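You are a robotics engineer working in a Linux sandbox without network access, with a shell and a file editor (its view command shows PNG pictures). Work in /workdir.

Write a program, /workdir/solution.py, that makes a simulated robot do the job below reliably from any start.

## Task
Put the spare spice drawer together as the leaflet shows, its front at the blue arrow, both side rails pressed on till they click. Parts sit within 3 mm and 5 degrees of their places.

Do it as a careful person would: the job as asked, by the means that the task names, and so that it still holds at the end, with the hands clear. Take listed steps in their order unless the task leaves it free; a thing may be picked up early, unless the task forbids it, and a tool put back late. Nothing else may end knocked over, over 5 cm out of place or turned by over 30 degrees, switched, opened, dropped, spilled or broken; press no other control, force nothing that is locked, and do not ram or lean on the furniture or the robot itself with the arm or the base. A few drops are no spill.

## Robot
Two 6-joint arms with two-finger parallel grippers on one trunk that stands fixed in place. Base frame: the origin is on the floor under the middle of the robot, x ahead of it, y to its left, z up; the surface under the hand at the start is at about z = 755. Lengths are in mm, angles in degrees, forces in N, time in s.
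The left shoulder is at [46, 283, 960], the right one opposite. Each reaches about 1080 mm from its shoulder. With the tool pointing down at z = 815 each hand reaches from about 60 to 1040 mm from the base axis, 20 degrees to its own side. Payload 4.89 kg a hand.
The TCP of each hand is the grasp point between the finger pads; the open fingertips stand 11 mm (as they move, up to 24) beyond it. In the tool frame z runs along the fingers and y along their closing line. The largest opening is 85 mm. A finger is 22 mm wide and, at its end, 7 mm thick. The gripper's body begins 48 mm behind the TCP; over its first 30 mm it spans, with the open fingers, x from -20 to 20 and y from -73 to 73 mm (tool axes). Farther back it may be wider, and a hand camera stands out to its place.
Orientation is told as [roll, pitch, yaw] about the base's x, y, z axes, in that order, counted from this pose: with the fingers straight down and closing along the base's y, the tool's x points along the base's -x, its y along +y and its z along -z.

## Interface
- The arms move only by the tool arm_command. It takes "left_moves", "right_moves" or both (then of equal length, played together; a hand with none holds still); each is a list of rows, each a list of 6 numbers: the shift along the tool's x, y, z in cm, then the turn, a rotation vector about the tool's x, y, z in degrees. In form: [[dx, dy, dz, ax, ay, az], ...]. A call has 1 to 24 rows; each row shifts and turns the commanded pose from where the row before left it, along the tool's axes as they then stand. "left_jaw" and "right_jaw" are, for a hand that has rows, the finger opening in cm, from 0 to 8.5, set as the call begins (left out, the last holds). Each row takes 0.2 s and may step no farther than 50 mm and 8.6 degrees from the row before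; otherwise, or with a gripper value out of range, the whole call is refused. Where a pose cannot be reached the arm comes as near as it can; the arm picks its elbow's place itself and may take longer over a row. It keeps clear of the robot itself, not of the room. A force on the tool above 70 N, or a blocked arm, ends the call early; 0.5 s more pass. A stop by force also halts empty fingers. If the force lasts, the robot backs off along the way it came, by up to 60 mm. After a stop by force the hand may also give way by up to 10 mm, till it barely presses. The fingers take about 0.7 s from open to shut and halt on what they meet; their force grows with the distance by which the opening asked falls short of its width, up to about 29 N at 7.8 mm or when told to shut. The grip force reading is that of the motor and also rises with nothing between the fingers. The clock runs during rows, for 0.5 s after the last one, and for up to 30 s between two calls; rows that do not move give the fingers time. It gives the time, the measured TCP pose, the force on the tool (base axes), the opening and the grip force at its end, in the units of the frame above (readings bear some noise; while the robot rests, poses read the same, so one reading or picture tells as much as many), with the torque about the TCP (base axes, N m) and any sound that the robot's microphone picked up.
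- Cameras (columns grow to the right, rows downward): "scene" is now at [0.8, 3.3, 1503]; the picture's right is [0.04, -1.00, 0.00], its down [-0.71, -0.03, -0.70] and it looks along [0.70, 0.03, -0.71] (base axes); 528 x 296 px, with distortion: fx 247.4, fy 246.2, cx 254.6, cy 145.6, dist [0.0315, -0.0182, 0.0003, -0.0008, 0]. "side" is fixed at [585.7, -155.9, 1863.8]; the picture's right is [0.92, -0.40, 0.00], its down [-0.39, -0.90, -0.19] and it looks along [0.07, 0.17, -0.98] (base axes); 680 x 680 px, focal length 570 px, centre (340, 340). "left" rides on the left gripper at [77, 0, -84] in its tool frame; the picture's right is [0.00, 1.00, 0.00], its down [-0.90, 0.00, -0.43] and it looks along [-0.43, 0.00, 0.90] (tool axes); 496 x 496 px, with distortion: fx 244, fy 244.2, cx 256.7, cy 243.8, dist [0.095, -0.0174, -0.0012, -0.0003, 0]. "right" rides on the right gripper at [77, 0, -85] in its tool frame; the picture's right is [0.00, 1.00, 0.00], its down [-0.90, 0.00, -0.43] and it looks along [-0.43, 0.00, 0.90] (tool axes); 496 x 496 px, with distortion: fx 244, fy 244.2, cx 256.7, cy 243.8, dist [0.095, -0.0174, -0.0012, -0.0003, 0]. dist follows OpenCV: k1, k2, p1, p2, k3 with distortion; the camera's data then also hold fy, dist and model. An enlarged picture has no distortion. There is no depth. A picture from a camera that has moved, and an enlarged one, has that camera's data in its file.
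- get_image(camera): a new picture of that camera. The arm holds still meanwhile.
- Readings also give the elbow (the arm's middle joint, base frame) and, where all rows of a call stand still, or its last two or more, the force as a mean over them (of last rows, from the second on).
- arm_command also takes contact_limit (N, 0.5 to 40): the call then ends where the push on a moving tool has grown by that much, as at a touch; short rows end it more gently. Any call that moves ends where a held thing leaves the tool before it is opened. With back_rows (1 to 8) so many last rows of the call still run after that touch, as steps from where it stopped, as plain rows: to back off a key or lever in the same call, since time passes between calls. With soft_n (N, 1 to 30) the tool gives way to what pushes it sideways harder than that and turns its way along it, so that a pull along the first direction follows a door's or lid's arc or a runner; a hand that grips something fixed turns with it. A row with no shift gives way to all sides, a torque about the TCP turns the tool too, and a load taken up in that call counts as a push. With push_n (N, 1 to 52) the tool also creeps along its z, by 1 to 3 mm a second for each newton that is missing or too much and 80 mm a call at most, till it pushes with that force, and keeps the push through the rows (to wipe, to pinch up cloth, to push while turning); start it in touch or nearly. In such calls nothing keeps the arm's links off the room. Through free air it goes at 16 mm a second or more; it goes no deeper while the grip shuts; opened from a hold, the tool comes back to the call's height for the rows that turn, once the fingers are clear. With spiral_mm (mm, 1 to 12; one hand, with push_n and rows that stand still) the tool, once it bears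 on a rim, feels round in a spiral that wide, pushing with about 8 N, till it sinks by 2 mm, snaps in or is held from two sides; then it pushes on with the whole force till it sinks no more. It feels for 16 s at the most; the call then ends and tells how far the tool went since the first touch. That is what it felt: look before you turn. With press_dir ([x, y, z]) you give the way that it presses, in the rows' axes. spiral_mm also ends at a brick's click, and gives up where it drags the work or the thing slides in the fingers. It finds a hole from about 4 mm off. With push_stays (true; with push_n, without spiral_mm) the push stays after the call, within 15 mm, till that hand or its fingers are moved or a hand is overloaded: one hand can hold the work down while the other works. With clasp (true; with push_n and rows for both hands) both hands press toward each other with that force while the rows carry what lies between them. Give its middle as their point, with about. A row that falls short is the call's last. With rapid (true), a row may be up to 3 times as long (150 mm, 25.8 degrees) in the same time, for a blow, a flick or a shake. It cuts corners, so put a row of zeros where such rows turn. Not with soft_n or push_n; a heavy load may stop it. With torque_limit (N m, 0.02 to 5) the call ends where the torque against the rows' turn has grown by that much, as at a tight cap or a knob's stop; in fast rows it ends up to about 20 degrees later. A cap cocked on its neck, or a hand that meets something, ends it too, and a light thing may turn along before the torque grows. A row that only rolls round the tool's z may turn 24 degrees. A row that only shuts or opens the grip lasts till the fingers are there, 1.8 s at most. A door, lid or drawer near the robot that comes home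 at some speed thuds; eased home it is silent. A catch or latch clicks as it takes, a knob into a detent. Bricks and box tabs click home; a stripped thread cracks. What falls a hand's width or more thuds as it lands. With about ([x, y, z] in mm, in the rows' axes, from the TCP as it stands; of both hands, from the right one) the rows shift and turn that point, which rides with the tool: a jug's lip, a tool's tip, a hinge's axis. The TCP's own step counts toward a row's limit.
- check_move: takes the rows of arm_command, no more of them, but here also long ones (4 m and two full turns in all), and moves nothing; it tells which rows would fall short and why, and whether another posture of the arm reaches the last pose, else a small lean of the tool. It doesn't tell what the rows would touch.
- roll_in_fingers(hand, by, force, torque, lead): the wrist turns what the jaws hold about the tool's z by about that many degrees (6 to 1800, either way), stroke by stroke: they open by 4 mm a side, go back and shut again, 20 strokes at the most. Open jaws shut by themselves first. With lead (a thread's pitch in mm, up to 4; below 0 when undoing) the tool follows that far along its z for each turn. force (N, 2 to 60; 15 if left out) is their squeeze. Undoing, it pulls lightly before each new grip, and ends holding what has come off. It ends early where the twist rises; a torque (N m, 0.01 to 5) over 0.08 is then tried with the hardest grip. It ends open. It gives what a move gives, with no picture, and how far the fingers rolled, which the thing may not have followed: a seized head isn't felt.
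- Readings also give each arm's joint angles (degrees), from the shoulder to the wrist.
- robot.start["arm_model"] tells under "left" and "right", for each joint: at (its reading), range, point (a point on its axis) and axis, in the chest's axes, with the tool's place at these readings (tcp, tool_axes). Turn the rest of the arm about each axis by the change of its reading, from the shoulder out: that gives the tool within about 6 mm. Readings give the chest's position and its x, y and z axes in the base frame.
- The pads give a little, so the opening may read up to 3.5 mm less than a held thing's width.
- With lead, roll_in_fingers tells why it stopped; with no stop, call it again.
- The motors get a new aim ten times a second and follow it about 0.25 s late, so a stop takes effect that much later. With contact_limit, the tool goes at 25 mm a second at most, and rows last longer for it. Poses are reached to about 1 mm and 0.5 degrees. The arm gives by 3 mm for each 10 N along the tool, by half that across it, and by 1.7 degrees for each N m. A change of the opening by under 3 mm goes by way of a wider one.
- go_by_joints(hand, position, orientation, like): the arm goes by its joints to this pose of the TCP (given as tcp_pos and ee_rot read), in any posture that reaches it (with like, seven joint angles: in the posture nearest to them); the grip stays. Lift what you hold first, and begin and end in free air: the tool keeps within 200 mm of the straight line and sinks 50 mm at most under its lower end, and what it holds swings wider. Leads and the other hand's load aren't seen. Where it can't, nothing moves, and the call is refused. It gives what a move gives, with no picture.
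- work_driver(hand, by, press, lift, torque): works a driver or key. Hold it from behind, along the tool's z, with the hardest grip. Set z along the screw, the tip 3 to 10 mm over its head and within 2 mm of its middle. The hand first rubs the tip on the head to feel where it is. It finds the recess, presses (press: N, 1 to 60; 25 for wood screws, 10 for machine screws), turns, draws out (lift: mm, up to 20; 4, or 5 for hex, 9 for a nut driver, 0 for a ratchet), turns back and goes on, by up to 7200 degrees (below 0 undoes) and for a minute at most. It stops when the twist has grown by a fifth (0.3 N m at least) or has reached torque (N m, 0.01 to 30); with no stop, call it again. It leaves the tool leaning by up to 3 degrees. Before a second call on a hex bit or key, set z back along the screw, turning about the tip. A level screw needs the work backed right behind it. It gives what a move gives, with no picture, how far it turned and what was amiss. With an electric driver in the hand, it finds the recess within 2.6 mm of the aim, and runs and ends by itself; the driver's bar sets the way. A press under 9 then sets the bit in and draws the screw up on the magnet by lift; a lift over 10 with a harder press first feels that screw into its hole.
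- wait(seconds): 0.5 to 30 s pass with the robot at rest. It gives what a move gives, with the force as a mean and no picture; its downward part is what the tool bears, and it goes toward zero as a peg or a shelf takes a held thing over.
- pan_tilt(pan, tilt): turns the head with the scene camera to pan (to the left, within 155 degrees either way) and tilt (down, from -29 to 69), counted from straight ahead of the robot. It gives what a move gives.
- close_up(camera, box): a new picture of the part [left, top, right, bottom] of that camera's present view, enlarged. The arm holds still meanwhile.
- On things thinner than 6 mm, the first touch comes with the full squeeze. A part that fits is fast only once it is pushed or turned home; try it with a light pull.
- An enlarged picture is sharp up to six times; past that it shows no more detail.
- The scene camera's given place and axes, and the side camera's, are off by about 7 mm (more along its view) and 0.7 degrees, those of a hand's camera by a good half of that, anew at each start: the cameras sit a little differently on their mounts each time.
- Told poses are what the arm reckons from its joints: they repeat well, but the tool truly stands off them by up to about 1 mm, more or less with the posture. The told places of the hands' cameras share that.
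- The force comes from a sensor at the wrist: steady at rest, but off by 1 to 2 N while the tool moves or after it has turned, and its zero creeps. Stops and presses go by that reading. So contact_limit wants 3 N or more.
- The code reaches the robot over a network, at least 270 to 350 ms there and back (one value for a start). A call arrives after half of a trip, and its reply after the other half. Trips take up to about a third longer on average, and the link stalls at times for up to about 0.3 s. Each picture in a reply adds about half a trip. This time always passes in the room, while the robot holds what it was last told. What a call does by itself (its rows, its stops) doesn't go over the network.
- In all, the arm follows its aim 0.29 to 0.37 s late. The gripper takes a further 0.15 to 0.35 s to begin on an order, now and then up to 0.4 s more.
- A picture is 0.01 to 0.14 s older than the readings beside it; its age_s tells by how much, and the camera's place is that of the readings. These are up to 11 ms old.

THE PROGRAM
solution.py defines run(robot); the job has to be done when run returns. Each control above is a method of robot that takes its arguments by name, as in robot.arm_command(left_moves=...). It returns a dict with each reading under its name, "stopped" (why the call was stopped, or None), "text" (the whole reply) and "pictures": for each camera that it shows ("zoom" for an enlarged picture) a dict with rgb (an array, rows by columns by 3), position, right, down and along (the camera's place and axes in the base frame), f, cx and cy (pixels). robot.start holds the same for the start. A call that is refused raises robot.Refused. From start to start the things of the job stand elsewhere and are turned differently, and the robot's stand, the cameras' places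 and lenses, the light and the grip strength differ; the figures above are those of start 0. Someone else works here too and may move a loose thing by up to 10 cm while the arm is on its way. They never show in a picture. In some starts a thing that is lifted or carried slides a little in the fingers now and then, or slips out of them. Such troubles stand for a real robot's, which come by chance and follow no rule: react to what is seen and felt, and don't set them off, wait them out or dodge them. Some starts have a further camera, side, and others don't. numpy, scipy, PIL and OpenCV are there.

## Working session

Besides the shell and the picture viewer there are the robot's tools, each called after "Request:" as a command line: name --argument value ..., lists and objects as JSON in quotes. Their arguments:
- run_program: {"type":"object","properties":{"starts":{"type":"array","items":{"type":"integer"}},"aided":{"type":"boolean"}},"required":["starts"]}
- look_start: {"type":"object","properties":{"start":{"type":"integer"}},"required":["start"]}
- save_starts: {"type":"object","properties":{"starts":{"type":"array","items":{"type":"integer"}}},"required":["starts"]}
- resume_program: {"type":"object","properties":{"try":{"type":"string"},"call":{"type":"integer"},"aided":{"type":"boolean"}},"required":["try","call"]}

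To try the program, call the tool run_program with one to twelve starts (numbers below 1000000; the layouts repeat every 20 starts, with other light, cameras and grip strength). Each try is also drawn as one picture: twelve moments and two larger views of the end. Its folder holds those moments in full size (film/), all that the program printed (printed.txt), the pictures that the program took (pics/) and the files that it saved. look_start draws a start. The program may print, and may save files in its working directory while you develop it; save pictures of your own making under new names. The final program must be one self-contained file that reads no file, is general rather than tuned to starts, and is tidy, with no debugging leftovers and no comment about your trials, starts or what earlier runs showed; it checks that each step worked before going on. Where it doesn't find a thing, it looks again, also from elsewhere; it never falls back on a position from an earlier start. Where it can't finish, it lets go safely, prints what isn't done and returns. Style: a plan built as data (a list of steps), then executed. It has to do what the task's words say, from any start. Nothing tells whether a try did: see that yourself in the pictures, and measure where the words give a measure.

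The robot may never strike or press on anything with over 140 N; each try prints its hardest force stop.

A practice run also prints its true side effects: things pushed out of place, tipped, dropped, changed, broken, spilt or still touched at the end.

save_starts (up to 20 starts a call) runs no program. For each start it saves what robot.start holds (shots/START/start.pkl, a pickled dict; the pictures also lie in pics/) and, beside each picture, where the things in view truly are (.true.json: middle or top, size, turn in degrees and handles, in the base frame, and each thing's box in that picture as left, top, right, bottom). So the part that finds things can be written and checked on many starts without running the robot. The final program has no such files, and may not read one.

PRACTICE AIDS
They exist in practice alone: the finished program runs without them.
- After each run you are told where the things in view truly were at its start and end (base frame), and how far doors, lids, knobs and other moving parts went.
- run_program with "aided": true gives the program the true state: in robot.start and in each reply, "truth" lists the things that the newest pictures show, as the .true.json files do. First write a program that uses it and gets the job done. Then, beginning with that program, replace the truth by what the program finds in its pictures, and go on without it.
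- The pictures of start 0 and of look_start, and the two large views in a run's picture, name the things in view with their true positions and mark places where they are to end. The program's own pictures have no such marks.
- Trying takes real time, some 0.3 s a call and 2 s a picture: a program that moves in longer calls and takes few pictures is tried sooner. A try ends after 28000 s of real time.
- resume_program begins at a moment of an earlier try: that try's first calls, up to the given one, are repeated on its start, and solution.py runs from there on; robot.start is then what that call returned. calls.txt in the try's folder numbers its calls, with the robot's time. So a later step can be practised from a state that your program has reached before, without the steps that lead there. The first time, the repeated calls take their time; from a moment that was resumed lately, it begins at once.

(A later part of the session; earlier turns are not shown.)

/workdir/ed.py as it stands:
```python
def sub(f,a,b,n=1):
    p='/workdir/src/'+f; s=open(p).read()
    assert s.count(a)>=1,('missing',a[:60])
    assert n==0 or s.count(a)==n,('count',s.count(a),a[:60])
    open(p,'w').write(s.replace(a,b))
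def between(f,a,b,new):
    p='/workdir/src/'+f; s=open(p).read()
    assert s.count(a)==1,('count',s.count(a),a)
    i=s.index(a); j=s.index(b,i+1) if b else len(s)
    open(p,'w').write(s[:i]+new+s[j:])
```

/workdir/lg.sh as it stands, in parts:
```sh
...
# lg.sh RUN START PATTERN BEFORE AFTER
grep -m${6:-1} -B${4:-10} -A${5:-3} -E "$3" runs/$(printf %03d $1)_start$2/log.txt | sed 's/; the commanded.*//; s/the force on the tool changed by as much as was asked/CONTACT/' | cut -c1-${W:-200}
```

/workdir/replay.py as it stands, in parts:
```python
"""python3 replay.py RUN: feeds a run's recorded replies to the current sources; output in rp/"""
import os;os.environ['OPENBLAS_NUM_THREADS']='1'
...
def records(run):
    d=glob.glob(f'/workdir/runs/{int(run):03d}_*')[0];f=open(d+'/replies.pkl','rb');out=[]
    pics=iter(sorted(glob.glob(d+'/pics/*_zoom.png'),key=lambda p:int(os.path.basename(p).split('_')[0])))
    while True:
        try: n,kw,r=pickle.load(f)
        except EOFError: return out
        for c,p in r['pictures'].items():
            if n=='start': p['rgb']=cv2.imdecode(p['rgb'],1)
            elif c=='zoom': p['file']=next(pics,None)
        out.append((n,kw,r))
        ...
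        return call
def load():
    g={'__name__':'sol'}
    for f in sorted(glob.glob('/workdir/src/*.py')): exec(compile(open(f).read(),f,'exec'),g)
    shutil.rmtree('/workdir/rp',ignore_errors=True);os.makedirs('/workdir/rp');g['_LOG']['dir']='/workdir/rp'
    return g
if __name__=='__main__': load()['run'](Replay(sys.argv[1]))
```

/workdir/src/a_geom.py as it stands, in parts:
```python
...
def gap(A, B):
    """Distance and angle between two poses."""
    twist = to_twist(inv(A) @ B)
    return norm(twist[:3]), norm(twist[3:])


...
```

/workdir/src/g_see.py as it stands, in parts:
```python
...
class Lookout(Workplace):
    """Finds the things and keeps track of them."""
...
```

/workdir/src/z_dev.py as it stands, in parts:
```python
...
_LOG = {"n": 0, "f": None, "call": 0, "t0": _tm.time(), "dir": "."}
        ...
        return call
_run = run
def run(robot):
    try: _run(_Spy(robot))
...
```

Request:
run_program --starts '[1,2,4,5,6,8,9,10,15,17,18,19]' --aided true

```text
start 1: the program ran to its end; ended at 804 s after 359 calls; force stops 0; side effects: none; picture: runs/012_start1/film.png
truly, at the start (base frame, mm): drawer base middle [683.0, -29.0, 784.0], turned -94.0 degrees; back panel middle [754.0, 205.0, 790.0], turned -112.0 degrees; drawer front middle [802.0, -419.0, 806.0], turned -102.0 degrees; lengthwise divider middle [706.0, 225.0, 784.0], turned -112.0 degrees; cross divider middle [655.0, 246.0, 784.0], turned -112.0 degrees; cross divider middle [604.0, 267.0, 784.0], turned -112.0 degrees; cross divider middle [553.0, 288.0, 784.0], turned -112.0 degrees; bar handle middle [713.0, -400.0, 793.0], turned -102.0 degrees; label clip middle [624.0, -191.0, 766.0], turned 167.0 degrees; side rail middle [586.0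, -373.0, 780.0], turned -12.0 degrees; side rail middle [635.0, -384.0, 780.0], turned -12.0 degrees; panel rack middle [655.0, 246.0, 762.0], turned -112.0 degrees; fittings rack middle [699.0, -397.0, 778.0], turned -102.0 degrees; leaflet middle [926.0, 170.0, 888.0], turned -90.0 degrees
truly, at the end (base frame, mm): drawer base middle [683.0, -30.0, 784.0], turned -94.0 degrees; back panel middle [771.0, -38.0, 792.0], turned -94.0 degrees; drawer front middle [584.0, -23.0, 801.0], turned -94.0 degrees; lengthwise divider middle [683.0, -31.0, 786.0], turned 176.0 degrees; cross divider middle [640.0, -27.0, 786.0], turned 86.0 degrees; cross divider middle [683.0, -30.0, 786.0], turned 86.0 degrees; cross divider middle [726.0, -34.0, 786.0], turned 86.0 degrees; bar handle middle [558.0, -21.0, 827.0], turned -94.0 degrees; label clip middle [574.0, -22.0, 836.0], turned -94.0 degrees; side rail middle [691.0, 73.0, 822.0], turned -94.0 degrees; side rail middle [675.0, -134.0, 822.0], turned -94.0 degrees; fittings rack middle [698.0, -397.0, 778.0], turned -102.0 degrees
The drawer is put together.

start 2: the program ran to its end; ended at 761 s after 354 calls; force stops 0; side effects: none; picture: runs/012_start2/film.png
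truly, at the start (base frame, mm): drawer base middle [701.0, 0.0, 784.0], turned -86.0 degrees; back panel middle [754.0, 287.0, 790.0], turned -97.0 degrees; drawer front middle [872.0, -294.0, 806.0], turned -73.0 degrees; lengthwise divider middle [702.0, 293.0, 784.0], turned -97.0 degrees; cross divider middle [648.0, 300.0, 784.0], turned -97.0 degrees; cross divider middle [593.0, 307.0, 784.0], turned -97.0 degrees; cross divider middle [539.0, 314.0, 784.0], turned -97.0 degrees; bar handle middle [785.0, -320.0, 793.0], turned -73.0 degrees; label clip middle [548.0, 117.0, 766.0], turned 112.0 degrees; side rail middle [661.0, -357.0, 780.0], turned 17.0 degrees; side rail middle [709.0, -343.0, 780.0], turned 17.0 degrees; fittings rack middle [771.0, -324.0, 778.0], turned -73.0 degrees; panel rack middle [648.0, 300.0, 762.0], turned -97.0 degrees
truly, at the end (base frame, mm): drawer base middle [701.0, 0.0, 784.0], turned -86.0 degrees; back panel middle [788.0, 6.0, 792.0], turned -86.0 degrees; drawer front middle [602.0, -6.0, 801.0], turned -86.0 degrees; lengthwise divider middle [701.0, 0.0, 786.0], turned 4.0 degrees; cross divider middle [658.0, -3.0, 786.0], turned 94.0 degrees; cross divider middle [701.0, 0.0, 786.0], turned 94.0 degrees; cross divider middle [744.0, 2.0, 786.0], turned 94.0 degrees; bar handle middle [576.0, -8.0, 827.0], turned -86.0 degrees; label clip middle [592.0, -7.0, 836.0], turned -86.0 degrees; side rail middle [695.0, 104.0, 822.0], turned 94.0 degrees; side rail middle [708.0, -104.0, 822.0], turned 94.0 degrees; panel rack middle [647.0, 300.0, 762.0], turned -97.0 degrees
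The drawer is put together.

start 4: the program ran to its end; ended at 2442 s after 410 calls; force stops 0; side effects: none; picture: runs/012_start4/film.png
truly, at the start (base frame, mm): drawer base middle [719.0, -9.0, 784.0], turned -72.0 degrees; back panel middle [797.0, 279.0, 790.0], turned -88.0 degrees; drawer front middle [801.0, -337.0, 806.0], turned -84.0 degrees; lengthwise divider middle [744.0, 277.0, 784.0], turned -88.0 degrees; cross divider middle [689.0, 275.0, 784.0], turned -88.0 degrees; cross divider middle [634.0, 273.0, 784.0], turned -88.0 degrees; cross divider middle [579.0, 270.0, 784.0], turned -88.0 degrees; bar handle middle [711.0, -347.0, 793.0], turned -84.0 degrees; label clip middle [600.0, -204.0, 766.0], turned 39.0 degrees; side rail middle [582.0, -362.0, 780.0], turned 6.0 degrees; side rail middle [632.0, -371.0, 789.0], turned -8.0 degrees; fittings rack middle [697.0, -349.0, 778.0], turned -84.0 degrees; panel rack middle [689.0, 275.0, 762.0], turned -88.0 degrees; leaflet middle [964.0, 193.0, 888.0], turned -91.0 degrees
truly, at the end (base frame, mm): drawer base middle [719.0, -9.0, 784.0], turned -72.0 degrees; back panel middle [797.0, 279.0, 790.0], turned -88.0 degrees; drawer front middle [801.0, -337.0, 806.0], turned -84.0 degrees; lengthwise divider middle [744.0, 277.0, 784.0], turned -88.0 degrees; cross divider middle [689.0, 275.0, 784.0], turned -88.0 degrees; cross divider middle [634.0, 273.0, 784.0], turned -88.0 degrees; cross divider middle [579.0, 270.0, 784.0], turned -88.0 degrees; bar handle middle [711.0, -347.0, 793.0], turned -84.0 degrees; label clip middle [600.0, -204.0, 766.0], turned 39.0 degrees; side rail middle [582.0, -362.0, 780.0], turned 6.0 degrees; side rail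 middle [632.0, -371.0, 789.0], turned -8.0 degrees; fittings rack middle [697.0, -349.0, 778.0], turned -84.0 degrees
While trying to find the parts on the fittings rack: the right side rail is nowhere to be seen
While trying to find the parts on the fittings rack: the right side rail is nowhere to be seen
While trying to find the parts on the fittings rack: the right side rail is nowhere to be seen
While trying to find the parts on the fittings rack: the right side rail is nowhere to be seen
While trying to find the parts on the fittings rack: the right side rail is nowhere to be seen
While trying to find the parts on the fittings rack: the right side rail is nowhere to be seen
Not done: find the parts on the fittings rack; find the label clip; keep the label clip within reach; fit the back panel; fit the drawer front; fit the lengthwise divider; fit the rear cross divider; fit the middle cross divider; fit the front cross divider; fit the left side rail; fit the right side rail; fit the bar handle; fit the label clip; look the drawer over; make sure that the back panel is still home; make sure that the drawer front is still home; make sure that the lengthwise divider is still home; make sure that the rear cross divider is still home; make sure that the middle cross divider is still home; make sure that the front cross divider is still home; make sure that the left side rail is still home; make sure that the right side rail is still home; make sure that the bar handle is still home; make sure that the label clip is still home

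start 5: the program ran to its end; ended at 1116 s after 449 calls; force stops 0; side effects: none; picture: runs/012_start5/film.png
truly, at the start (base frame, mm): drawer base middle [712.0, 112.0, 784.0], turned -164.0 degrees; back panel middle [845.0, 380.0, 790.0], turned -113.0 degrees; drawer front middle [888.0, -171.0, 806.0], turned -64.0 degrees; lengthwise divider middle [797.0, 401.0, 784.0], turned -113.0 degrees; cross divider middle [746.0, 422.0, 784.0], turned -113.0 degrees; cross divider middle [696.0, 444.0, 784.0], turned -113.0 degrees; cross divider middle [646.0, 466.0, 784.0], turned -113.0 degrees; bar handle middle [806.0, -211.0, 793.0], turned -64.0 degrees; label clip middle [898.0, 54.0, 766.0], turned -113.0 degrees; side rail middle [690.0, -268.0, 780.0], turned 26.0 degrees; side rail middle [735.0, -246.0, 780.0], turned 26.0 degrees; fittings rack middle [794.0, -217.0, 778.0], turned -64.0 degrees
truly, at the end (base frame, mm): drawer base middle [716.0, 113.0, 784.0], turned -164.0 degrees; back panel middle [741.0, 29.0, 792.0], turned -164.0 degrees; drawer front middle [689.0, 208.0, 801.0], turned -164.0 degrees; lengthwise divider middle [716.0, 112.0, 786.0], turned -74.0 degrees; cross divider middle [704.0, 153.0, 786.0], turned -164.0 degrees; cross divider middle [716.0, 112.0, 786.0], turned -164.0 degrees; cross divider middle [728.0, 71.0, 786.0], turned -164.0 degrees; bar handle middle [681.0, 233.0, 827.0], turned -164.0 degrees; label clip middle [686.0, 218.0, 836.0], turned -164.0 degrees; side rail middle [816.0, 141.0, 822.0], turned 16.0 degrees; side rail middle [616.0, 84.0, 822.0], turned -164.0 degrees; panel rack middle [746.0, 422.0, 762.0], turned -113.0 degrees
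While trying to fit the back panel: the part has left the left hand
While trying to fit the back panel: the back panel is not seen in the fingers
While trying to fit the back panel: the right arm finds no clear way
While trying to fit the front cross divider: the front cross divider is not seen in the fingers
The drawer is put together.

start 6: the program ran to its end; ended at 939 s after 424 calls; force stops 0; side effects: none; picture: runs/012_start6/film.png
truly, at the start (base frame, mm): drawer base middle [794.0, 45.0, 784.0], turned -87.0 degrees; back panel middle [836.0, 385.0, 790.0], turned -93.0 degrees; drawer front middle [881.0, -358.0, 806.0], turned -118.0 degrees; lengthwise divider middle [784.0, 387.0, 784.0], turned -93.0 degrees; cross divider middle [729.0, 390.0, 784.0], turned -93.0 degrees; cross divider middle [674.0, 392.0, 784.0], turned -93.0 degrees; cross divider middle [619.0, 395.0, 784.0], turned -93.0 degrees; bar handle middle [800.0, -316.0, 793.0], turned -118.0 degrees; label clip middle [648.0, 82.0, 766.0], turned 115.0 degrees; side rail middle [686.0, -256.0, 780.0], turned -28.0 degrees; side rail middle [730.0, -279.0, 780.0], turned -28.0 degrees; panel rack middle [729.0, 390.0, 762.0], turned -93.0 degrees; leaflet middle [1025.0, 303.0, 888.0], turned -91.0 degrees; fittings rack middle [788.0, -309.0, 778.0], turned -118.0 degrees
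truly, at the end (base frame, mm): drawer base middle [793.0, 45.0, 784.0], turned -87.0 degrees; back panel middle [880.0, 50.0, 792.0], turned -87.0 degrees; drawer front middle [694.0, 40.0, 801.0], turned -87.0 degrees; lengthwise divider middle [793.0, 45.0, 786.0], turned 3.0 degrees; cross divider middle [750.0, 43.0, 786.0], turned -87.0 degrees; cross divider middle [793.0, 45.0, 786.0], turned -87.0 degrees; cross divider middle [836.0, 47.0, 786.0], turned 93.0 degrees; bar handle middle [667.0, 38.0, 827.0], turned -87.0 degrees; label clip middle [683.0, 40.0, 836.0], turned 93.0 degrees; side rail middle [787.0, 149.0, 822.0], turned -87.0 degrees; side rail middle [798.0, -59.0, 822.0], turned -87.0 degrees; panel rack middle [729.0, 390.0, 762.0], turned -93.0 degrees
The drawer is put together.

start 8: the program ran to its end; ended at 671 s after 317 calls; force stops 0; side effects: none; picture: runs/012_start8/film.png
truly, at the start (base frame, mm): drawer base middle [747.0, 59.0, 784.0], turned -177.0 degrees; back panel middle [838.0, 343.0, 790.0], turned -94.0 degrees; drawer front middle [921.0, -283.0, 806.0], turned -81.0 degrees; lengthwise divider middle [786.0, 347.0, 784.0], turned -94.0 degrees; cross divider middle [731.0, 350.0, 784.0], turned -94.0 degrees; cross divider middle [676.0, 353.0, 784.0], turned -94.0 degrees; cross divider middle [621.0, 357.0, 784.0], turned -94.0 degrees; bar handle middle [831.0, -297.0, 793.0], turned -81.0 degrees; label clip middle [973.0, -50.0, 766.0], turned 60.0 degrees; side rail middle [704.0, -316.0, 780.0], turned 9.0 degrees; side rail middle [753.0, -309.0, 780.0], turned 9.0 degrees; panel rack middle [731.0, 350.0, 762.0], turned -94.0 degrees; fittings rack middle [817.0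, -299.0, 778.0], turned -81.0 degrees; leaflet middle [1014.0, 255.0, 888.0], turned -89.0 degrees
truly, at the end (base frame, mm): drawer base middle [746.0, 59.0, 784.0], turned -176.0 degrees; back panel middle [751.0, -28.0, 792.0], turned -176.0 degrees; drawer front middle [740.0, 158.0, 801.0], turned -176.0 degrees; lengthwise divider middle [746.0, 59.0, 786.0], turned -87.0 degrees; cross divider middle [744.0, 102.0, 786.0], turned -176.0 degrees; cross divider middle [746.0, 59.0, 786.0], turned -176.0 degrees; cross divider middle [748.0, 16.0, 786.0], turned -176.0 degrees; bar handle middle [739.0, 185.0, 827.0], turned -176.0 degrees; label clip middle [740.0, 169.0, 836.0], turned 4.0 degrees; side rail middle [850.0, 66.0, 822.0], turned -177.0 degrees; side rail middle [642.0, 53.0, 822.0], turned -177.0 degrees; panel rack middle [731.0, 350.0, 762.0], turned -94.0 degrees
The drawer is put together.

start 9: the program ran to its end; ended at 2471 s after 423 calls; force stops 0; side effects: none; picture: runs/012_start9/film.png
truly, at the start (base frame, mm): drawer base middle [722.0, 10.0, 784.0], turned 96.0 degrees; back panel middle [802.0, 306.0, 790.0], turned -109.0 degrees; drawer front middle [815.0, -310.0, 806.0], turned -93.0 degrees; lengthwise divider middle [753.0, 322.0, 784.0], turned -109.0 degrees; cross divider middle [700.0, 340.0, 784.0], turned -109.0 degrees; cross divider middle [648.0, 358.0, 784.0], turned -109.0 degrees; cross divider middle [596.0, 375.0, 784.0], turned -109.0 degrees; bar handle middle [724.0, -306.0, 793.0], turned -93.0 degrees; label clip middle [582.0, -167.0, 766.0], turned 172.0 degrees; side rail middle [596.0, -299.0, 780.0], turned -3.0 degrees; side rail middle [664.0, -317.0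, 787.0], turned -13.0 degrees; fittings rack middle [710.0, -305.0, 778.0], turned -93.0 degrees; panel rack middle [700.0, 340.0, 762.0], turned -109.0 degrees; leaflet middle [970.0, 187.0, 888.0], turned -89.0 degrees
truly, at the end (base frame, mm): drawer base middle [722.0, 10.0, 784.0], turned 96.0 degrees; back panel middle [802.0, 306.0, 790.0], turned -109.0 degrees; drawer front middle [815.0, -310.0, 806.0], turned -93.0 degrees; lengthwise divider middle [753.0, 322.0, 784.0], turned -109.0 degrees; cross divider middle [700.0, 340.0, 784.0], turned -109.0 degrees; cross divider middle [648.0, 358.0, 784.0], turned -109.0 degrees; cross divider middle [596.0, 375.0, 784.0], turned -109.0 degrees; bar handle middle [724.0, -306.0, 793.0], turned -93.0 degrees; label clip middle [582.0, -167.0, 766.0], turned 172.0 degrees; side rail middle [596.0, -299.0, 780.0], turned -3.0 degrees; side rail middle [664.0, -317.0, 787.0], turned -13.0 degrees; panel rack middle [700.0, 340.0, 762.0], turned -109.0 degrees; fittings rack middle [710.0, -305.0, 778.0], turned -93.0 degrees
While trying to find the parts on the fittings rack: the right side rail is nowhere to be seen
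While trying to find the parts on the fittings rack: the right side rail is nowhere to be seen
While trying to find the parts on the fittings rack: the right side rail is nowhere to be seen
While trying to find the parts on the fittings rack: the right side rail is nowhere to be seen
While trying to find the parts on the fittings rack: the right side rail is nowhere to be seen
While trying to find the parts on the fittings rack: the right side rail is nowhere to be seen
Not done: find the parts on the fittings rack; find the label clip; keep the label clip within reach; fit the back panel; fit the drawer front; fit the lengthwise divider; fit the rear cross divider; fit the middle cross divider; fit the front cross divider; fit the left side rail; fit the right side rail; fit the bar handle; fit the label clip; look the drawer over; make sure that the back panel is still home; make sure that the drawer front is still home; make sure that the lengthwise divider is still home; make sure that the rear cross divider is still home; make sure that the middle cross divider is still home; make sure that the front cross divider is still home; make sure that the left side rail is still home; make sure that the right side rail is still home; make sure that the bar handle is still home; make sure that the label clip is still home

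start 10: the program ran to its end; ended at 636 s after 312 calls; force stops 0; side effects: none; picture: runs/012_start10/film.png
truly, at the start (base frame, mm): drawer base middle [635.0, 52.0, 784.0], turned -96.0 degrees; back panel middle [806.0, 347.0, 790.0], turned -78.0 degrees; drawer front middle [800.0, -182.0, 806.0], turned -86.0 degrees; lengthwise divider middle [755.0, 337.0, 784.0], turned -78.0 degrees; cross divider middle [701.0, 325.0, 784.0], turned -78.0 degrees; cross divider middle [647.0, 314.0, 784.0], turned -78.0 degrees; cross divider middle [593.0, 303.0, 784.0], turned -78.0 degrees; bar handle middle [710.0, -188.0, 793.0], turned -86.0 degrees; label clip middle [916.0, -70.0, 766.0], turned 58.0 degrees; side rail middle [581.0, -196.0, 780.0], turned 4.0 degrees; side rail middle [631.0, -193.0, 780.0], turned 4.0 degrees; fittings rack middle [696.0, -189.0, 778.0], turned -86.0 degrees; panel rack middle [701.0, 325.0, 762.0], turned -78.0 degrees; leaflet middle [971.0, 238.0, 888.0], turned -88.0 degrees
truly, at the end (base frame, mm): drawer base middle [634.0, 52.0, 784.0], turned -96.0 degrees; back panel middle [721.0, 43.0, 792.0], turned -96.0 degrees; drawer front middle [535.0, 62.0, 801.0], turned -96.0 degrees; lengthwise divider middle [634.0, 52.0, 786.0], turned -6.0 degrees; cross divider middle [591.0, 56.0, 786.0], turned -96.0 degrees; cross divider middle [633.0, 51.0, 786.0], turned -96.0 degrees; cross divider middle [676.0, 47.0, 786.0], turned -96.0 degrees; bar handle middle [509.0, 64.0, 827.0], turned -96.0 degrees; label clip middle [525.0, 63.0, 836.0], turned 84.0 degrees; side rail middle [645.0, 155.0, 822.0], turned -96.0 degrees; side rail middle [623.0, -52.0, 822.0], turned -96.0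 degrees; panel rack middle [701.0, 325.0, 762.0], turned -78.0 degrees
The drawer is put together.

start 15: the program ran to its end; ended at 669 s after 313 calls; force stops 0; side effects: none; picture: runs/012_start15/film.png
truly, at the start (base frame, mm): drawer base middle [697.0, 7.0, 784.0], turned -96.0 degrees; back panel middle [764.0, 269.0, 790.0], turned -88.0 degrees; drawer front middle [872.0, -310.0, 806.0], turned -99.0 degrees; lengthwise divider middle [711.0, 268.0, 784.0], turned -88.0 degrees; cross divider middle [656.0, 266.0, 784.0], turned -88.0 degrees; cross divider middle [601.0, 265.0, 784.0], turned -88.0 degrees; cross divider middle [546.0, 263.0, 784.0], turned -88.0 degrees; bar handle middle [782.0, -296.0, 793.0], turned -99.0 degrees; label clip middle [559.0, -158.0, 766.0], turned 170.0 degrees; side rail middle [654.0, -276.0, 780.0], turned -9.0 degrees; side rail middle [704.0, -284.0, 780.0], turned -9.0 degrees; fittings rack middle [768.0, -294.0, 778.0], turned -99.0 degrees; panel rack middle [656.0, 266.0, 762.0], turned -88.0 degrees; leaflet middle [926.0, 230.0, 888.0], turned -89.0 degrees
truly, at the end (base frame, mm): drawer base middle [697.0, 7.0, 784.0], turned -96.0 degrees; back panel middle [784.0, -3.0, 792.0], turned -96.0 degrees; drawer front middle [598.0, 18.0, 801.0], turned -96.0 degrees; lengthwise divider middle [696.0, 7.0, 786.0], turned -6.0 degrees; cross divider middle [653.0, 12.0, 786.0], turned -96.0 degrees; cross divider middle [696.0, 7.0, 786.0], turned -96.0 degrees; cross divider middle [739.0, 2.0, 786.0], turned -96.0 degrees; bar handle middle [572.0, 21.0, 827.0], turned -96.0 degrees; label clip middle [588.0, 19.0, 836.0], turned -96.0 degrees; side rail middle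 [708.0, 111.0, 822.0], turned -96.0 degrees; side rail middle [685.0, -96.0, 822.0], turned 84.0 degrees; panel rack middle [656.0, 266.0, 762.0], turned -89.0 degrees
The drawer is put together.

start 17: the program ran to its end; ended at 701 s after 338 calls; force stops 0; side effects: none; picture: runs/012_start17/film.png
truly, at the start (base frame, mm): drawer base middle [676.0, -8.0, 784.0], turned 85.0 degrees; back panel middle [756.0, 249.0, 790.0], turned -90.0 degrees; drawer front middle [850.0, -319.0, 806.0], turned -74.0 degrees; lengthwise divider middle [704.0, 248.0, 784.0], turned -90.0 degrees; cross divider middle [649.0, 248.0, 784.0], turned -90.0 degrees; cross divider middle [594.0, 247.0, 784.0], turned -90.0 degrees; cross divider middle [539.0, 247.0, 784.0], turned -90.0 degrees; bar handle middle [763.0, -344.0, 793.0], turned -74.0 degrees; label clip middle [653.0, -183.0, 766.0], turned 38.0 degrees; side rail middle [639.0, -381.0, 780.0], turned 16.0 degrees; side rail middle [687.0, -367.0, 780.0], turned 16.0 degrees; fittings rack middle [750.0, -348.0, 778.0], turned -74.0 degrees; panel rack middle [649.0, 248.0, 762.0], turned -90.0 degrees; leaflet middle [915.0, 67.0, 888.0], turned -86.0 degrees
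truly, at the end (base frame, mm): drawer base middle [677.0, -5.0, 784.0], turned 86.0 degrees; back panel middle [589.0, 1.0, 792.0], turned 86.0 degrees; drawer front middle [776.0, -13.0, 801.0], turned 86.0 degrees; lengthwise divider middle [677.0, -6.0, 786.0], turned -5.0 degrees; cross divider middle [720.0, -9.0, 786.0], turned -94.0 degrees; cross divider middle [677.0, -6.0, 786.0], turned -94.0 degrees; cross divider middle [634.0, -3.0, 786.0], turned -94.0 degrees; bar handle middle [802.0, -15.0, 827.0], turned 86.0 degrees; label clip middle [787.0, -14.0, 836.0], turned 85.0 degrees; side rail middle [669.0, -109.0, 822.0], turned 86.0 degrees; side rail middle [685.0, 98.0, 822.0], turned 86.0 degrees; fittings rack middle [749.0, -349.0, 778.0], turned -74.0 degrees
The drawer is put together.

start 18: the program ran to its end; ended at 824 s after 389 calls; force stops 0; side effects: none; picture: runs/012_start18/film.png
truly, at the start (base frame, mm): drawer base middle [724.0, -52.0, 784.0], turned -93.0 degrees; back panel middle [817.0, 201.0, 790.0], turned -89.0 degrees; drawer front middle [808.0, -389.0, 806.0], turned -101.0 degrees; lengthwise divider middle [765.0, 200.0, 784.0], turned -89.0 degrees; cross divider middle [710.0, 198.0, 784.0], turned -89.0 degrees; cross divider middle [655.0, 197.0, 784.0], turned -89.0 degrees; cross divider middle [600.0, 195.0, 784.0], turned -89.0 degrees; bar handle middle [718.0, -372.0, 793.0], turned -101.0 degrees; label clip middle [575.0, -149.0, 766.0], turned -128.0 degrees; side rail middle [592.0, -348.0, 780.0], turned -11.0 degrees; side rail middle [641.0, -358.0, 780.0], turned -11.0 degrees; fittings rack middle [705.0, -370.0, 778.0], turned -101.0 degrees; panel rack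 middle [710.0, 198.0, 762.0], turned -89.0 degrees
truly, at the end (base frame, mm): drawer base middle [723.0, -53.0, 784.0], turned -94.0 degrees; back panel middle [810.0, -58.0, 792.0], turned -94.0 degrees; drawer front middle [624.0, -46.0, 801.0], turned -94.0 degrees; lengthwise divider middle [723.0, -53.0, 786.0], turned -4.0 degrees; cross divider middle [681.0, -50.0, 786.0], turned -94.0 degrees; cross divider middle [724.0, -53.0, 786.0], turned -94.0 degrees; cross divider middle [766.0, -56.0, 786.0], turned -94.0 degrees; bar handle middle [598.0, -45.0, 827.0], turned -94.0 degrees; label clip middle [614.0, -46.0, 836.0], turned -94.0 degrees; side rail middle [730.0, 51.0, 822.0], turned -94.0 degrees; side rail middle [717.0, -156.0, 822.0], turned 86.0 degrees; fittings rack middle [704.0, -370.0, 778.0], turned -101.0 degrees
The drawer is put together.

start 19: the program ran to its end; ended at 2000 s after 343 calls; force stops 0; side effects: none; picture: runs/012_start19/film.png
truly, at the start (base frame, mm): drawer base middle [563.0, 57.0, 784.0], turned -172.0 degrees; back panel middle [658.0, 403.0, 790.0], turned -81.0 degrees; drawer front middle [667.0, -255.0, 806.0], turned -86.0 degrees; lengthwise divider middle [606.0, 395.0, 784.0], turned -81.0 degrees; cross divider middle [552.0, 386.0, 784.0], turned -81.0 degrees; cross divider middle [497.0, 377.0, 784.0], turned -81.0 degrees; cross divider middle [443.0, 368.0, 784.0], turned -81.0 degrees; bar handle middle [576.0, -261.0, 793.0], turned -86.0 degrees; label clip middle [575.0, -124.0, 766.0], turned -21.0 degrees; side rail middle [447.0, -270.0, 780.0], turned 4.0 degrees; side rail middle [497.0, -266.0, 780.0], turned 4.0 degrees; fittings rack middle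 [562.0, -262.0, 778.0], turned -86.0 degrees; panel rack middle [552.0, 386.0, 762.0], turned -81.0 degrees; leaflet middle [820.0, 255.0, 888.0], turned -91.0 degrees
truly, at the end (base frame, mm): drawer base middle [563.0, 57.0, 784.0], turned -172.0 degrees; back panel middle [636.0, 399.0, 775.0], turned -81.0 degrees; drawer front middle [667.0, -255.0, 806.0], turned -86.0 degrees; lengthwise divider middle [604.0, 394.0, 784.0], turned -81.0 degrees; cross divider middle [552.0, 386.0, 784.0], turned -81.0 degrees; cross divider middle [497.0, 377.0, 784.0], turned -81.0 degrees; cross divider middle [443.0, 368.0, 784.0], turned -81.0 degrees; bar handle middle [576.0, -261.0, 793.0], turned -86.0 degrees; label clip middle [575.0, -124.0, 766.0], turned -21.0 degrees; side rail middle [447.0, -270.0, 780.0], turned 4.0 degrees; side rail middle [497.0, -266.0, 780.0], turned 4.0 degrees; panel rack middle [552.0, 386.0, 762.0], turned -81.0 degrees; fittings rack middle [562.0, -262.0, 778.0], turned -86.0 degrees
While trying to fit the back panel: the part has left the left hand
While trying to fit the back panel: the back panel is nowhere to be seen
While trying to fit the back panel: the back panel is nowhere to be seen
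While trying to fit the back panel: the back panel is nowhere to be seen
While trying to fit the back panel: the back panel is nowhere to be seen
While trying to fit the back panel: the back panel is nowhere to be seen
Not done: fit the back panel; fit the drawer front; fit the lengthwise divider; fit the rear cross divider; fit the middle cross divider; fit the front cross divider; fit the left side rail; fit the right side rail; fit the bar handle; fit the label clip; look the drawer over; make sure that the back panel is still home; make sure that the drawer front is still home; make sure that the lengthwise divider is still home; make sure that the rear cross divider is still home; make sure that the middle cross divider is still home; make sure that the front cross divider is still home; make sure that the left side rail is still home; make sure that the right side rail is still home; make sure that the bar handle is still home; make sure that the label clip is still home
```

```bash
cd /workdir; for s in 4 9; do grep -E "settle right side" runs/012_start$s/log.txt | head -6 | cut -c1-230; echo; done; grep -E "truth|PRINT|settle back" runs/012_start19/log.txt | head -20 | cut -c1-230
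```

```text
#22 168s settle right side rail [-64.76 -5.64 42.86 5.35 17.13 -2.11] False M(0.27 0.15) M(0.25 0.18) M(0.29 0.20)
#24 213s settle right side rail [564.18 -479.94 783.88 1.80 -1.10 -0.52] False M(0.09 0.00) M(0.00 0.00) M(0.00 0.00) M(0.00 0.00) M(0.00 0.00) M(0.00 0.00) M(0.00 0.00) M(0.00 0.00) M(0.00 0.00) M(0.00 0.00) M(0.00 0.00) M(0.00 0
#25 251s settle right side rail [-64.77 -1.41 47.84 4.40 3.83 -7.91] False M(0.24 0.09) M(0.33 0.11) M(0.31 0.13)
#26 283s settle right side rail [500.79 -486.43 784.95 0.12 -0.70 1.68] False M(0.08 0.01) M(0.00 0.00) M(0.00 0.00) M(0.00 0.00) M(0.00 0.00) M(0.00 0.00) M(0.00 0.00) M(0.00 0.00) M(0.00 0.00) M(0.00 0.00) M(0.00 0.00) M(0.00 0.
#27 313s settle right side rail [-62.81 -5.80 41.08 1.30 0.27 -11.18] False M(0.15 0.03) M(0.32 0.13) M(0.31 0.10)
#28 363s settle right side rail [502.84 -485.64 784.45 -0.38 -0.51 -0.45] False M(0.02 0.00) M(0.00 0.00) M(0.00 0.00) M(0.00 0.00) M(0.00 0.00) M(0.00 0.00) M(0.00 0.00) M(0.00 0.00) M(0.00 0.00) M(0.00 0.00) M(0.00 0.00) M(0.00 

#22 148s settle right side rail [-56.64 -1.63 39.60 -1.83 2.12 6.31] False M(0.23 0.04) M(0.24 0.14) M(0.24 0.16)
#24 215s settle right side rail [653.94 -204.58 759.99 -179.35 8.00 86.90] False M(0.13 0.00) M(0.21 0.11) M(0.20 0.10) M(0.21 0.11) M(0.21 0.10) M(0.20 0.11) M(0.21 0.13) M(0.21 0.09) M(0.20 0.10) M(0.21 0.11) M(0.21 0.13) M(0.21
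#25 250s settle right side rail [-59.52 -0.58 37.40 0.24 9.97 -0.16] False M(0.27 0.11) M(0.32 0.11) M(0.32 0.09)
#26 291s settle right side rail [644.75 -200.25 775.20 -11.22 -18.94 -91.86] False M(0.12 0.01) M(0.23 0.18) M(0.23 0.11) M(0.24 0.10) M(0.22 0.15) M(0.23 0.11) M(0.24 0.10) M(0.26 0.09) M(0.24 0.09) M(0.24 0.10) M(0.23 0.15) M(0.
#27 328s settle right side rail [-53.65 -3.30 44.68 2.50 -4.88 0.37] False M(0.15 0.03) M(0.24 0.07) M(0.25 0.07)
#28 362s settle right side rail [786.26 -312.04 790.41 13.28 -35.76 -1.89] False M(0.23 0.08) M(0.25 0.02) M(0.27 0.05) M(0.29 0.03) M(0.25 0.02) M(0.26 0.02) M(0.27 0.03) M(0.26 0.07) M(0.19 0.02) M(0.22 0.02) M(0.26 0.02) M(0.28

#14 131s settle back panel [109.97 0.18 6.59 0.36 -0.62 0.32] True M(0.79 0.64)
#26 183s settle back panel [110.51 0.81 5.79 0.14 -0.17 0.00] True M(0.82 0.52)
      truth back panel [636.0, 399.0, 775.0] -81.00 90
      truth lengthwise divider [604.0, 394.0, 784.0] -81.00 3
PRINT While trying to fit the back panel: the part has left the left hand
#30 228s settle back panel [653.69 405.01 759.03 3.77 -5.39 10.40] False M(0.13 0.02) M(0.17 0.04) M(0.19 0.03)
#31 254s settle back panel [695.24 315.74 785.16 -178.59 44.90 178.76] False M(0.07 0.01) M(0.00 0.00) M(0.00 0.00) M(0.00 0.00) M(0.39 0.05) M(0.00 0.00) M(0.37 0.05) M(0.00 0.00) M(0.00 0.00) M(0.00 0.00) M(0.00 0.00) M(0.40 0.0
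#32 281s settle back panel [657.72 401.10 759.65 -0.89 -2.85 9.12] False M(0.16 0.06) M(0.20 0.03) M(0.18 0.04)
#33 310s settle back panel [704.60 346.74 793.72 -168.15 34.54 179.80] False M(0.13 0.01) M(0.00 0.00) M(0.00 0.00) M(0.00 0.00) M(0.45 0.01) M(0.00 0.00) M(0.00 0.00) M(0.00 0.00) M(0.38 0.01) M(0.37 0.00) M(0.00 0.00) M(0.00 0.0
#34 341s settle back panel [659.57 401.83 762.05 -1.27 -0.42 9.02] False M(0.16 0.04) M(0.13 0.03) M(0.16 0.03)
#35 382s settle back panel [718.61 355.89 762.50 -34.32 42.27 178.66] False M(0.14 0.00) M(0.37 0.04) M(0.37 0.04) M(0.38 0.02) M(0.35 0.03) M(0.35 0.03) M(0.37 0.04) M(0.34 0.04) M(0.34 0.03) M(0.37 0.05) M(0.36 0.04) M(0.35 0.04
#36 417s settle back panel [658.58 405.59 766.84 0.85 -0.73 9.52] False M(0.13 0.03) M(0.09 0.01) M(0.17 0.05)
#37 447s settle back panel [710.02 329.11 795.20 160.08 28.02 178.82] False M(0.13 0.01) M(0.36 0.09) M(0.00 0.00) M(0.24 0.07) M(0.26 0.07) M(0.24 0.07) M(0.22 0.06) M(0.00 0.00) M(0.00 0.00) M(0.26 0.06) M(0.31 0.08) M(0.00 0.00
#38 475s settle back panel [576.53 -38.83 756.13 -0.12 1.65 -84.26] False M(0.15 0.00) M(0.20 0.03) M(0.13 0.00)
#39 518s settle back panel [715.31 196.19 772.64 -53.69 -39.86 -1.19] False M(0.16 0.03) M(0.48 0.05) M(0.35 0.07) M(0.47 0.06) M(0.36 0.04) M(0.35 0.03) M(0.36 0.05) M(0.38 0.06) M(0.42 0.08) M(0.36 0.03) M(0.39 0.05) M(0.43 0.06
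#40 579s settle back panel [732.86 170.84 817.39 179.17 7.11 -1.17] False M(0.12 0.00) M(0.36 0.07) M(0.38 0.06) M(0.38 0.08) M(0.34 0.03) M(0.38 0.05) M(0.38 0.09) M(0.36 0.04) M(0.37 0.09) M(0.35 0.01) M(0.36 0.11) M(0.35 0.05) 
#41 608s settle back panel [577.53 -40.83 755.88 0.66 -1.47 -82.20] False M(0.17 0.06) M(0.21 0.06) M(0.14 0.05)
#42 686s settle back panel [444.27 -259.32 798.56 1.05 -0.80 0.08] False M(0.23 0.06) M(0.00 0.00) M(0.12 0.01) M(0.17 0.01) M(0.00 0.00) M(0.14 0.02) M(0.14 0.02) M(0.21 0.01) M(0.12 0.00) M(0.15 0.02) M(0.14 0.02) M(0.17 0.01) M
#43 787s settle back panel [932.56 -145.54 755.23 9.03 -52.46 -0.01] False M(0.05 0.00) M(0.62 0.00) M(0.53 0.00) M(0.62 0.00) M(0.64 0.00) M(0.61 0.00) M(0.62 0.00) M(0.54 0.00) M(0.60 0.00) M(0.49 0.02) M(0.58 0.05) M(0.62 0.00)
#44 916s settle back panel [628.02 -269.54 824.86 -54.31 39.20 177.95] False M(0.03 0.00) M(0.18 0.01) M(0.21 0.07) M(0.21 0.04) M(0.19 0.02) M(0.20 0.02) M(0.22 0.03) M(0.19 0.02) M(0.19 0.06) M(0.19 0.02) M(0.18 0.04) M(0.18 0.0
```

```bash
cd /workdir && grep -vE "^#.*settle (base|fitt|panel)" runs/012_start5/log.txt | sed -n '/hold back panel/,/hold drawer front/p' | sed 's/; the commanded.*//; s/the force on the tool changed by as much as was asked/CONTACT/' | cut -c1-170 | head -90
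```

```text
#25 152s hold back panel left 18 [-2.50 0.00 50.49 127.28 -127.28 0.00]
  c31 t90 L n16 {'jaw': 3.1} [846.3, 380.4, 865.6] [-0.3, -0.3, 66.8] F [0.4, -0.5, 0.9] w 31.60
#26 159s settle back panel [110.78 0.56 5.52 0.14 -0.21 -0.01] True M(0.88 0.52)
  c34 t93 L n3 {'jaw': 3.1} [846.1, 380.7, 852.3] [-0.3, -0.3, 66.7] F [-0.1, -0.4, 1.2] w 31.60
  c35 t96 L n11 {'contact_limit': 8} [846.4, 380.4, 812.3] [-0.3, -0.3, 66.7] F [-0.1, 0.0, 0.5] w 31.60
  c36 t98 L n4 {'jaw': 0.0} [846.3, 380.4, 812.1] [0.0, -0.1, 66.7] F [-0.1, 0.3, 0.2] w 12.70
  c37 t102 L n13  [846.1, 380.2, 913.9] [0.0, -0.1, 66.7] F [0.1, 0.5, -1.5] w 12.70
      truth back panel [846.0, 379.0, 892.0] -113.00 0
  c38 t106 L n15  [742.0, 46.6, 913.7] [-0.1, -0.1, 18.3] F [-0.2, 0.0, -1.2] w 0.00 stopped in row 15 (left hand): the held thing left the tool
      truth back panel [737.0, 179.0, 796.0] -140.00 97
PRINT While trying to fit the back panel: the part has left the left hand
  c39 t110 L n15 {'jaw': 8.5} [448.9, 520.8, 1060.0] [0.1, -0.2, 0.0] F [0.1, 0.6, -1.2] w 85.30
  c47 t121 L n13 {'jaw': 8.5} [721.8, 130.7, 1014.9] [0.1, -13.1, -35.0] F [-0.4, 1.5, -1.8] w 85.30
  c49 t126 R n14 {'jaw': 8.5} [588.5, -12.8, 991.0] [-0.2, -42.5, 35.3] F [-0.6, -0.5, 1.7] w 85.30
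#30 225s settle back panel [738.87 25.37 758.29 2.04 -0.86 -73.90] False M(0.12 0.01) M(0.09 0.00) M(0.10 0.02)
#31 280s settle back panel [754.65 156.91 802.33 114.02 -71.41 -165.35] True M(0.12 0.03) M(0.80 0.71) M(0.80 0.69) M(0.80 0.71) M(0.81 0.69) M(0.80 0.72) M(0.49 0.29) M(
#32 302s settle back panel [754.81 156.87 802.11 113.39 -71.55 -164.72] True M(0.79 0.66)
#33 309s hold back panel left 18 [11.20 -22.98 29.00 74.54 -60.36 -60.36]
  c54 t162 L n13 {'jaw': 7.6} [709.1, 168.0, 858.0] [-7.0, -5.0, 38.6] F [0.2, 0.5, -0.3] w 76.40
#34 323s settle back panel [755.16 157.00 802.08 112.09 -71.70 -163.31] True M(0.80 0.65)
  c58 t166 L n3 {'jaw': 7.6} [711.8, 167.1, 843.2] [-7.0, -5.0, 38.5] F [-0.1, 0.8, -0.2] w 76.40
  c59 t169 L n11 {'contact_limit': 8} [717.6, 165.8, 803.9] [-7.0, -5.0, 38.5] F [-0.1, 0.0, 0.3] w 76.40
  c60 t171 L n4 {'jaw': 0.0} [717.5, 165.8, 804.0] [-7.0, -5.0, 38.5] F [-0.2, -0.5, 0.4] w 58.00
  c61 t175 L n12  [718.1, 166.0, 903.9] [-7.0, -5.0, 38.5] F [0.2, -0.4, -1.0] w 58.00
      truth back panel [737.0, 179.0, 896.0] -140.00 96
#35 342s relay back panel left [11.20 -22.98 29.00 74.54 -60.36 -60.36] [0.00 26.00 54.48 127.28 -127.28 0.00] [662.98 -78.14 890.63 27.21 -37.45 45.45]
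  c62 t180 R n14  [451.8, -520.3, 1059.8] [-0.1, 0.0, 0.2] F [0.0, -0.8, 0.4] w 85.30
  c63 t186 L n24  [676.9, -104.1, 915.7] [45.1, 0.0, 150.0] F [-0.4, -2.9, -0.1] w 58.00
      truth back panel [651.0, -100.0, 907.0] -36.00 45
  c64 t188 L n2  [676.8, -103.6, 915.6] [45.1, 0.1, 150.0] F [-0.6, -2.7, 0.2] w 58.00
  c65 t194 R n24 {'jaw': 3.0} [569.2, -216.8, 991.2] [-25.7, -24.2, 109.7] F [-2.4, 0.7, -1.0] w 29.50
  c66 t197 R n11 {'jaw': 3.0} [602.9, -129.1, 970.8] [-44.0, -8.4, 141.3] F [-2.1, 1.3, -2.2] w 29.50
#36 385s settle back panel [-19.74 -30.49 10.62 -90.88 82.06 -0.01] False M(0.33 0.14) M(0.49 0.14) M(0.49 0.15) M(0.50 0.22) M(0.58 0.15)
PRINT While trying to fit the back panel: the back panel is not seen in the fingers
  c70 t203 L n3  [676.9, -103.6, 915.5] [45.1, 0.1, 150.0] F [-0.5, -3.2, -0.4] w 58.00
  c71 t209 R n24 {'jaw': 8.5} [511.4, -363.5, 1025.1] [2.6, -17.8, 51.7] F [-1.5, 0.0, 0.2] w 85.30
  c72 t212 R n11 {'jaw': 8.5} [450.5, -519.7, 1060.7] [-0.1, 0.0, 0.3] F [-0.3, -0.4, 0.6] w 85.30
PRINT While trying to fit the back panel: the right arm finds no clear way
  c78 t219 L n3  [676.9, -103.6, 915.5] [45.1, 0.1, 150.0] F [-0.4, -2.9, 0.3] w 58.00
  c85 t234 R n22 {'jaw': 8.5} [574.5, 220.6, 910.3] [-0.4, -62.8, 50.6] F [-1.4, -0.8, 3.0] w 85.30
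  c91 t241 R n13 {'jaw': 8.5} [546.2, -170.3, 1175.4] [-0.1, -25.1, 35.2] F [-0.8, 0.6, 0.6] w 85.30
#45 481s settle back panel [-23.83 -29.03 9.40 -89.08 82.01 0.90] True M(0.25 0.08) M(0.74 0.58) M(0.74 0.58) M(0.46 0.09) M(0.74 0.58)
#46 486s relay back panel left [12.68 -22.28 29.01 72.77 -63.28 -63.41] [0.00 26.00 54.48 127.28 -127.28 0.00] [663.30 -78.89 885.93 26.04 -38.62 49.23]
  c93 t249 R n11  [451.0, -520.2, 1060.1] [0.0, -0.1, 0.5] F [-0.5, -0.7, 0.4] w 85.30
  c94 t255 R n24 {'jaw': 3.0} [575.9, -205.4, 983.9] [-30.2, -21.2, 118.3] F [-2.8, 0.6, -1.1] w 30.40
  c95 t258 R n10 {'jaw': 3.0} [604.5, -131.4, 966.3] [-44.9, -5.6, 144.5] F [-2.1, 1.8, -2.5] w 30.40
#47 517s settle back panel [-24.35 -29.43 9.01 -86.91 81.73 2.91] True M(0.62 0.52) M(0.62 0.52) M(0.62 0.48) M(0.58 0.18) M(0.58 0.12)
  c99 t264 R n3 {'jaw': 2.6} [608.5, -123.0, 957.0] [-44.5, -5.3, 144.4] F [-2.2, 1.9, -2.1] w 26.50
  c100 t268 R n12 {'contact_limit': 8} [622.9, -98.6, 929.6] [-44.5, -5.3, 144.4] F [0.4, -0.4, -0.7] w 26.50
  c101 t270 R n4 {'jaw': 0.0} [622.7, -98.7, 929.4] [-44.6, -5.3, 144.3] F [-0.3, -0.4, -0.7] w 8.00
  c102 t273 L n4 {'jaw': 6.6} [677.1, -103.4, 915.7] [45.2, 0.1, 150.0] F [0.0, -3.3, 0.5] w 65.90
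  c103 t275 L n6  [696.2, -70.4, 955.2] [45.2, 0.1, 150.0] F [-0.1, -3.0, 0.2] w 65.90
  c104 t281 L n24 {'jaw': 8.5} [546.6, 329.0, 1094.7] [-4.3, 15.4, 44.7] F [-0.1, -1.5, -0.7] w 84.80
  c105 t285 L n16 {'jaw': 8.5} [449.2, 520.2, 1060.2] [0.0, -0.1, 0.1] F [-0.4, -0.4, 0.1] w 84.80
  c106 t291 R n24  [752.4, 22.9, 918.4] [1.9, -2.8, 25.2] F [1.2, -1.7, 1.5] w 8.00
      truth back panel [729.0, 16.0, 889.0] -155.00 5
  c107 t293 R n4  [763.0, 33.1, 918.2] [-0.1, 0.1, 15.8] F [1.9, -2.5, 1.4] w 8.00
      truth back panel [737.0, 29.0, 890.0] -164.00 2
  c108 t298 L n17 {'jaw': 8.5} [674.4, 196.3, 974.5] [0.0, -48.1, -69.7] F [-0.5, 2.1, -1.2] w 84.80
#48 571s settle back panel [23.81 0.69 57.55 -177.87 -0.47 -89.64] True M(0.74 0.67)
#50 575s watch back panel [23.66 -0.21 56.61 -177.88 0.07 -89.84] M(0.84 0.76) [0.37 2.44 97.72 2.05 -0.15 -0.09]
  c112 t304 R n7  [763.2, 32.3, 876.2] [0.2, 1.9, 15.8] F [1.6, -2.8, 1.9] w 8.00
      truth back panel [737.0, 28.0, 849.0] -164.00 0
#51 585s settle back panel [23.74 -0.05 56.83 -177.90 0.12 -89.81] True M(0.78 0.62)
#53 586s watch back panel [23.60 -0.22 56.59 -177.87 0.19 -89.86] M(0.78 0.61) [0.93 1.08 56.67 0.24 -0.00 -0.06]
  c116 t308 R n3  [763.2, 32.3, 876.3] [0.2, 1.9, 15.8] F [1.8, -3.0, 1.6] w 8.00
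#54 594s settle back panel [23.80 0.04 57.05 -177.92 0.03 -89.76] True M(0.78 0.61)
#56 596s watch back panel [23.60 -0.14 56.69 -177.87 0.08 -89.85] M(0.78 0.63) [0.81 1.11 56.66 0.24 0.10 -0.11]
  c120 t312 R n3  [762.1, 33.1, 876.3] [0.2, 1.9, 15.8] F [1.9, -2.7, 1.4] w 8.00
#57 604s settle back panel [23.70 0.19 57.31 -177.88 -0.10 -89.77] True M(0.80 0.72)
#59 606s watch back panel [23.69 -0.10 56.94 -177.87 0.02 -89.78] M(0.80 0.73) [-0.36 0.25 56.44 0.25 0.17 -0.18]
  c124 t318 R n16 {'contact_limit': 8} [762.3, 33.0, 819.5] [0.1, 2.1, 15.9] F [-0.4, 0.8, -0.1] w 8.00
      truth back panel [736.0, 28.0, 792.0] -164.00 0
#60 611s pushed 0 0.45
#61 617s settle back panel [23.88 0.41 57.10 -177.86 -0.09 -90.00] True M(0.71 0.60)
#63 618s watch back panel [23.48 0.16 56.53 -177.79 -0.03 -90.07] M(0.73 0.61) [-0.31 0.39 -0.01 0.12 0.11 0.23]
  c128 t323 R n4 {'jaw': 1.6} [762.2, 33.0, 819.6] [0.1, 2.1, 15.9] F [0.2, 0.0, -0.3] w 16.00
  c129 t325 R n6  [763.9, 33.2, 874.9] [0.1, 2.1, 15.9] F [-0.4, 0.3, -0.5] w 16.00
#64 627s settle back panel [89.57 0.36 7.90 0.00 0.30 0.00] True M(0.79 0.66)
#65 628s seated [0.27 0.36 -0.09] 0.30
#66 632s hold drawer front right 18 [-19.00 -2.66 79.00 -120.95 120.95 12.71]
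```

```bash
cd /workdir && python3 - <<'E'
from ed import *
sub('z_dev.py','_run = run\n','''def _dump(job, body, views, **more):
    _LOG["cases"] = _LOG.get("cases", 0) + 1
    if _LOG["cases"] > 40: return
    names = {id(t): n for n, t in job.things.items()}
    things = {n: (t.world, names.get(id(t.parent))) for n, t in job.things.items() if t in job.scene}
    vs = [dict(png=cv2.imencode(".png", v.rgb.astype(np.uint8))[1], f=v.f, centre=v.centre, world=v.world, name=v.camera.name, white=v.camera.white,
               blinds=[(b.name, b.world, [tuple(x) for x in b.shape.boxes], [tuple(x) for x in b.shape.rods]) for b in v.blinds]) for v in views]
    _pk.dump(dict(body=body.name, level=job.level, things=things, views=vs, **more), open(_LOG["dir"] + "/case%03d_%s.pkl" % (_LOG["n"] + 1, more["tag"]), "wb"))
def _wrap():
    discover, confirm, in_hand = Lookout.discover, Lookout.confirm, Lookout.see_in_hand
    def d(s, body, views, spot):
        _dump(s, body, views, tag="discover", spot=spot); return discover(s, body, views, spot)
    def c(s, body, views, *a):
        r = confirm(s, body, views, *a)
        if not r: _dump(s, body, views, tag="confirm", args=a)
        return r
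    def h(s, arm, views):
        before = arm.held.local; r = in_hand(s, arm, views); after = arm.held.local
        if not r or gap(before, after)[0] > 4:
            arm.held.local = before; _dump(s, arm.held, views, tag="hand", tool=arm.tool.world, result=arm.tool.world @ after if r else None); arm.held.local = after
        return r
    Lookout.discover, Lookout.confirm, Lookout.see_in_hand = d, c, h
_wrap()
_run = run
''')
s=open('replay.py').read()
s=s.replace("d=glob.glob(f'/workdir/runs/{int(run):03d}_*')[0]","d='/workdir/runs/'+run")
s=s.replace("def load():","def load(out='/workdir/rp'):").replace("shutil.rmtree('/workdir/rp',ignore_errors=True);os.makedirs('/workdir/rp');g['_LOG']['dir']='/workdir/rp'","shutil.rmtree(out,ignore_errors=True);os.makedirs(out);g['_LOG']['dir']=out")
s=s.replace("load()['run']","load('/workdir/rp/'+sys.argv[1])['run']")
open('replay.py','w').write(s)
E
(timeout 280 python3 replay.py 012_start4; timeout 280 python3 replay.py 012_start9;  timeout 280 python3 replay.py 012_start19) > /tmp/a.txt 2>&1 &
(timeout 840 python3 replay.py 012_start5) > /tmp/b.txt 2>&1 &
python3 -c "
import cv2,numpy as np
a=[cv2.imread(f) for f in ('runs/012_start4/n026.jpg','runs/012_start19/n031.jpg')]
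cv2.imwrite('v/x.jpg',np.vstack(a))"
```

```text
(no output)
```

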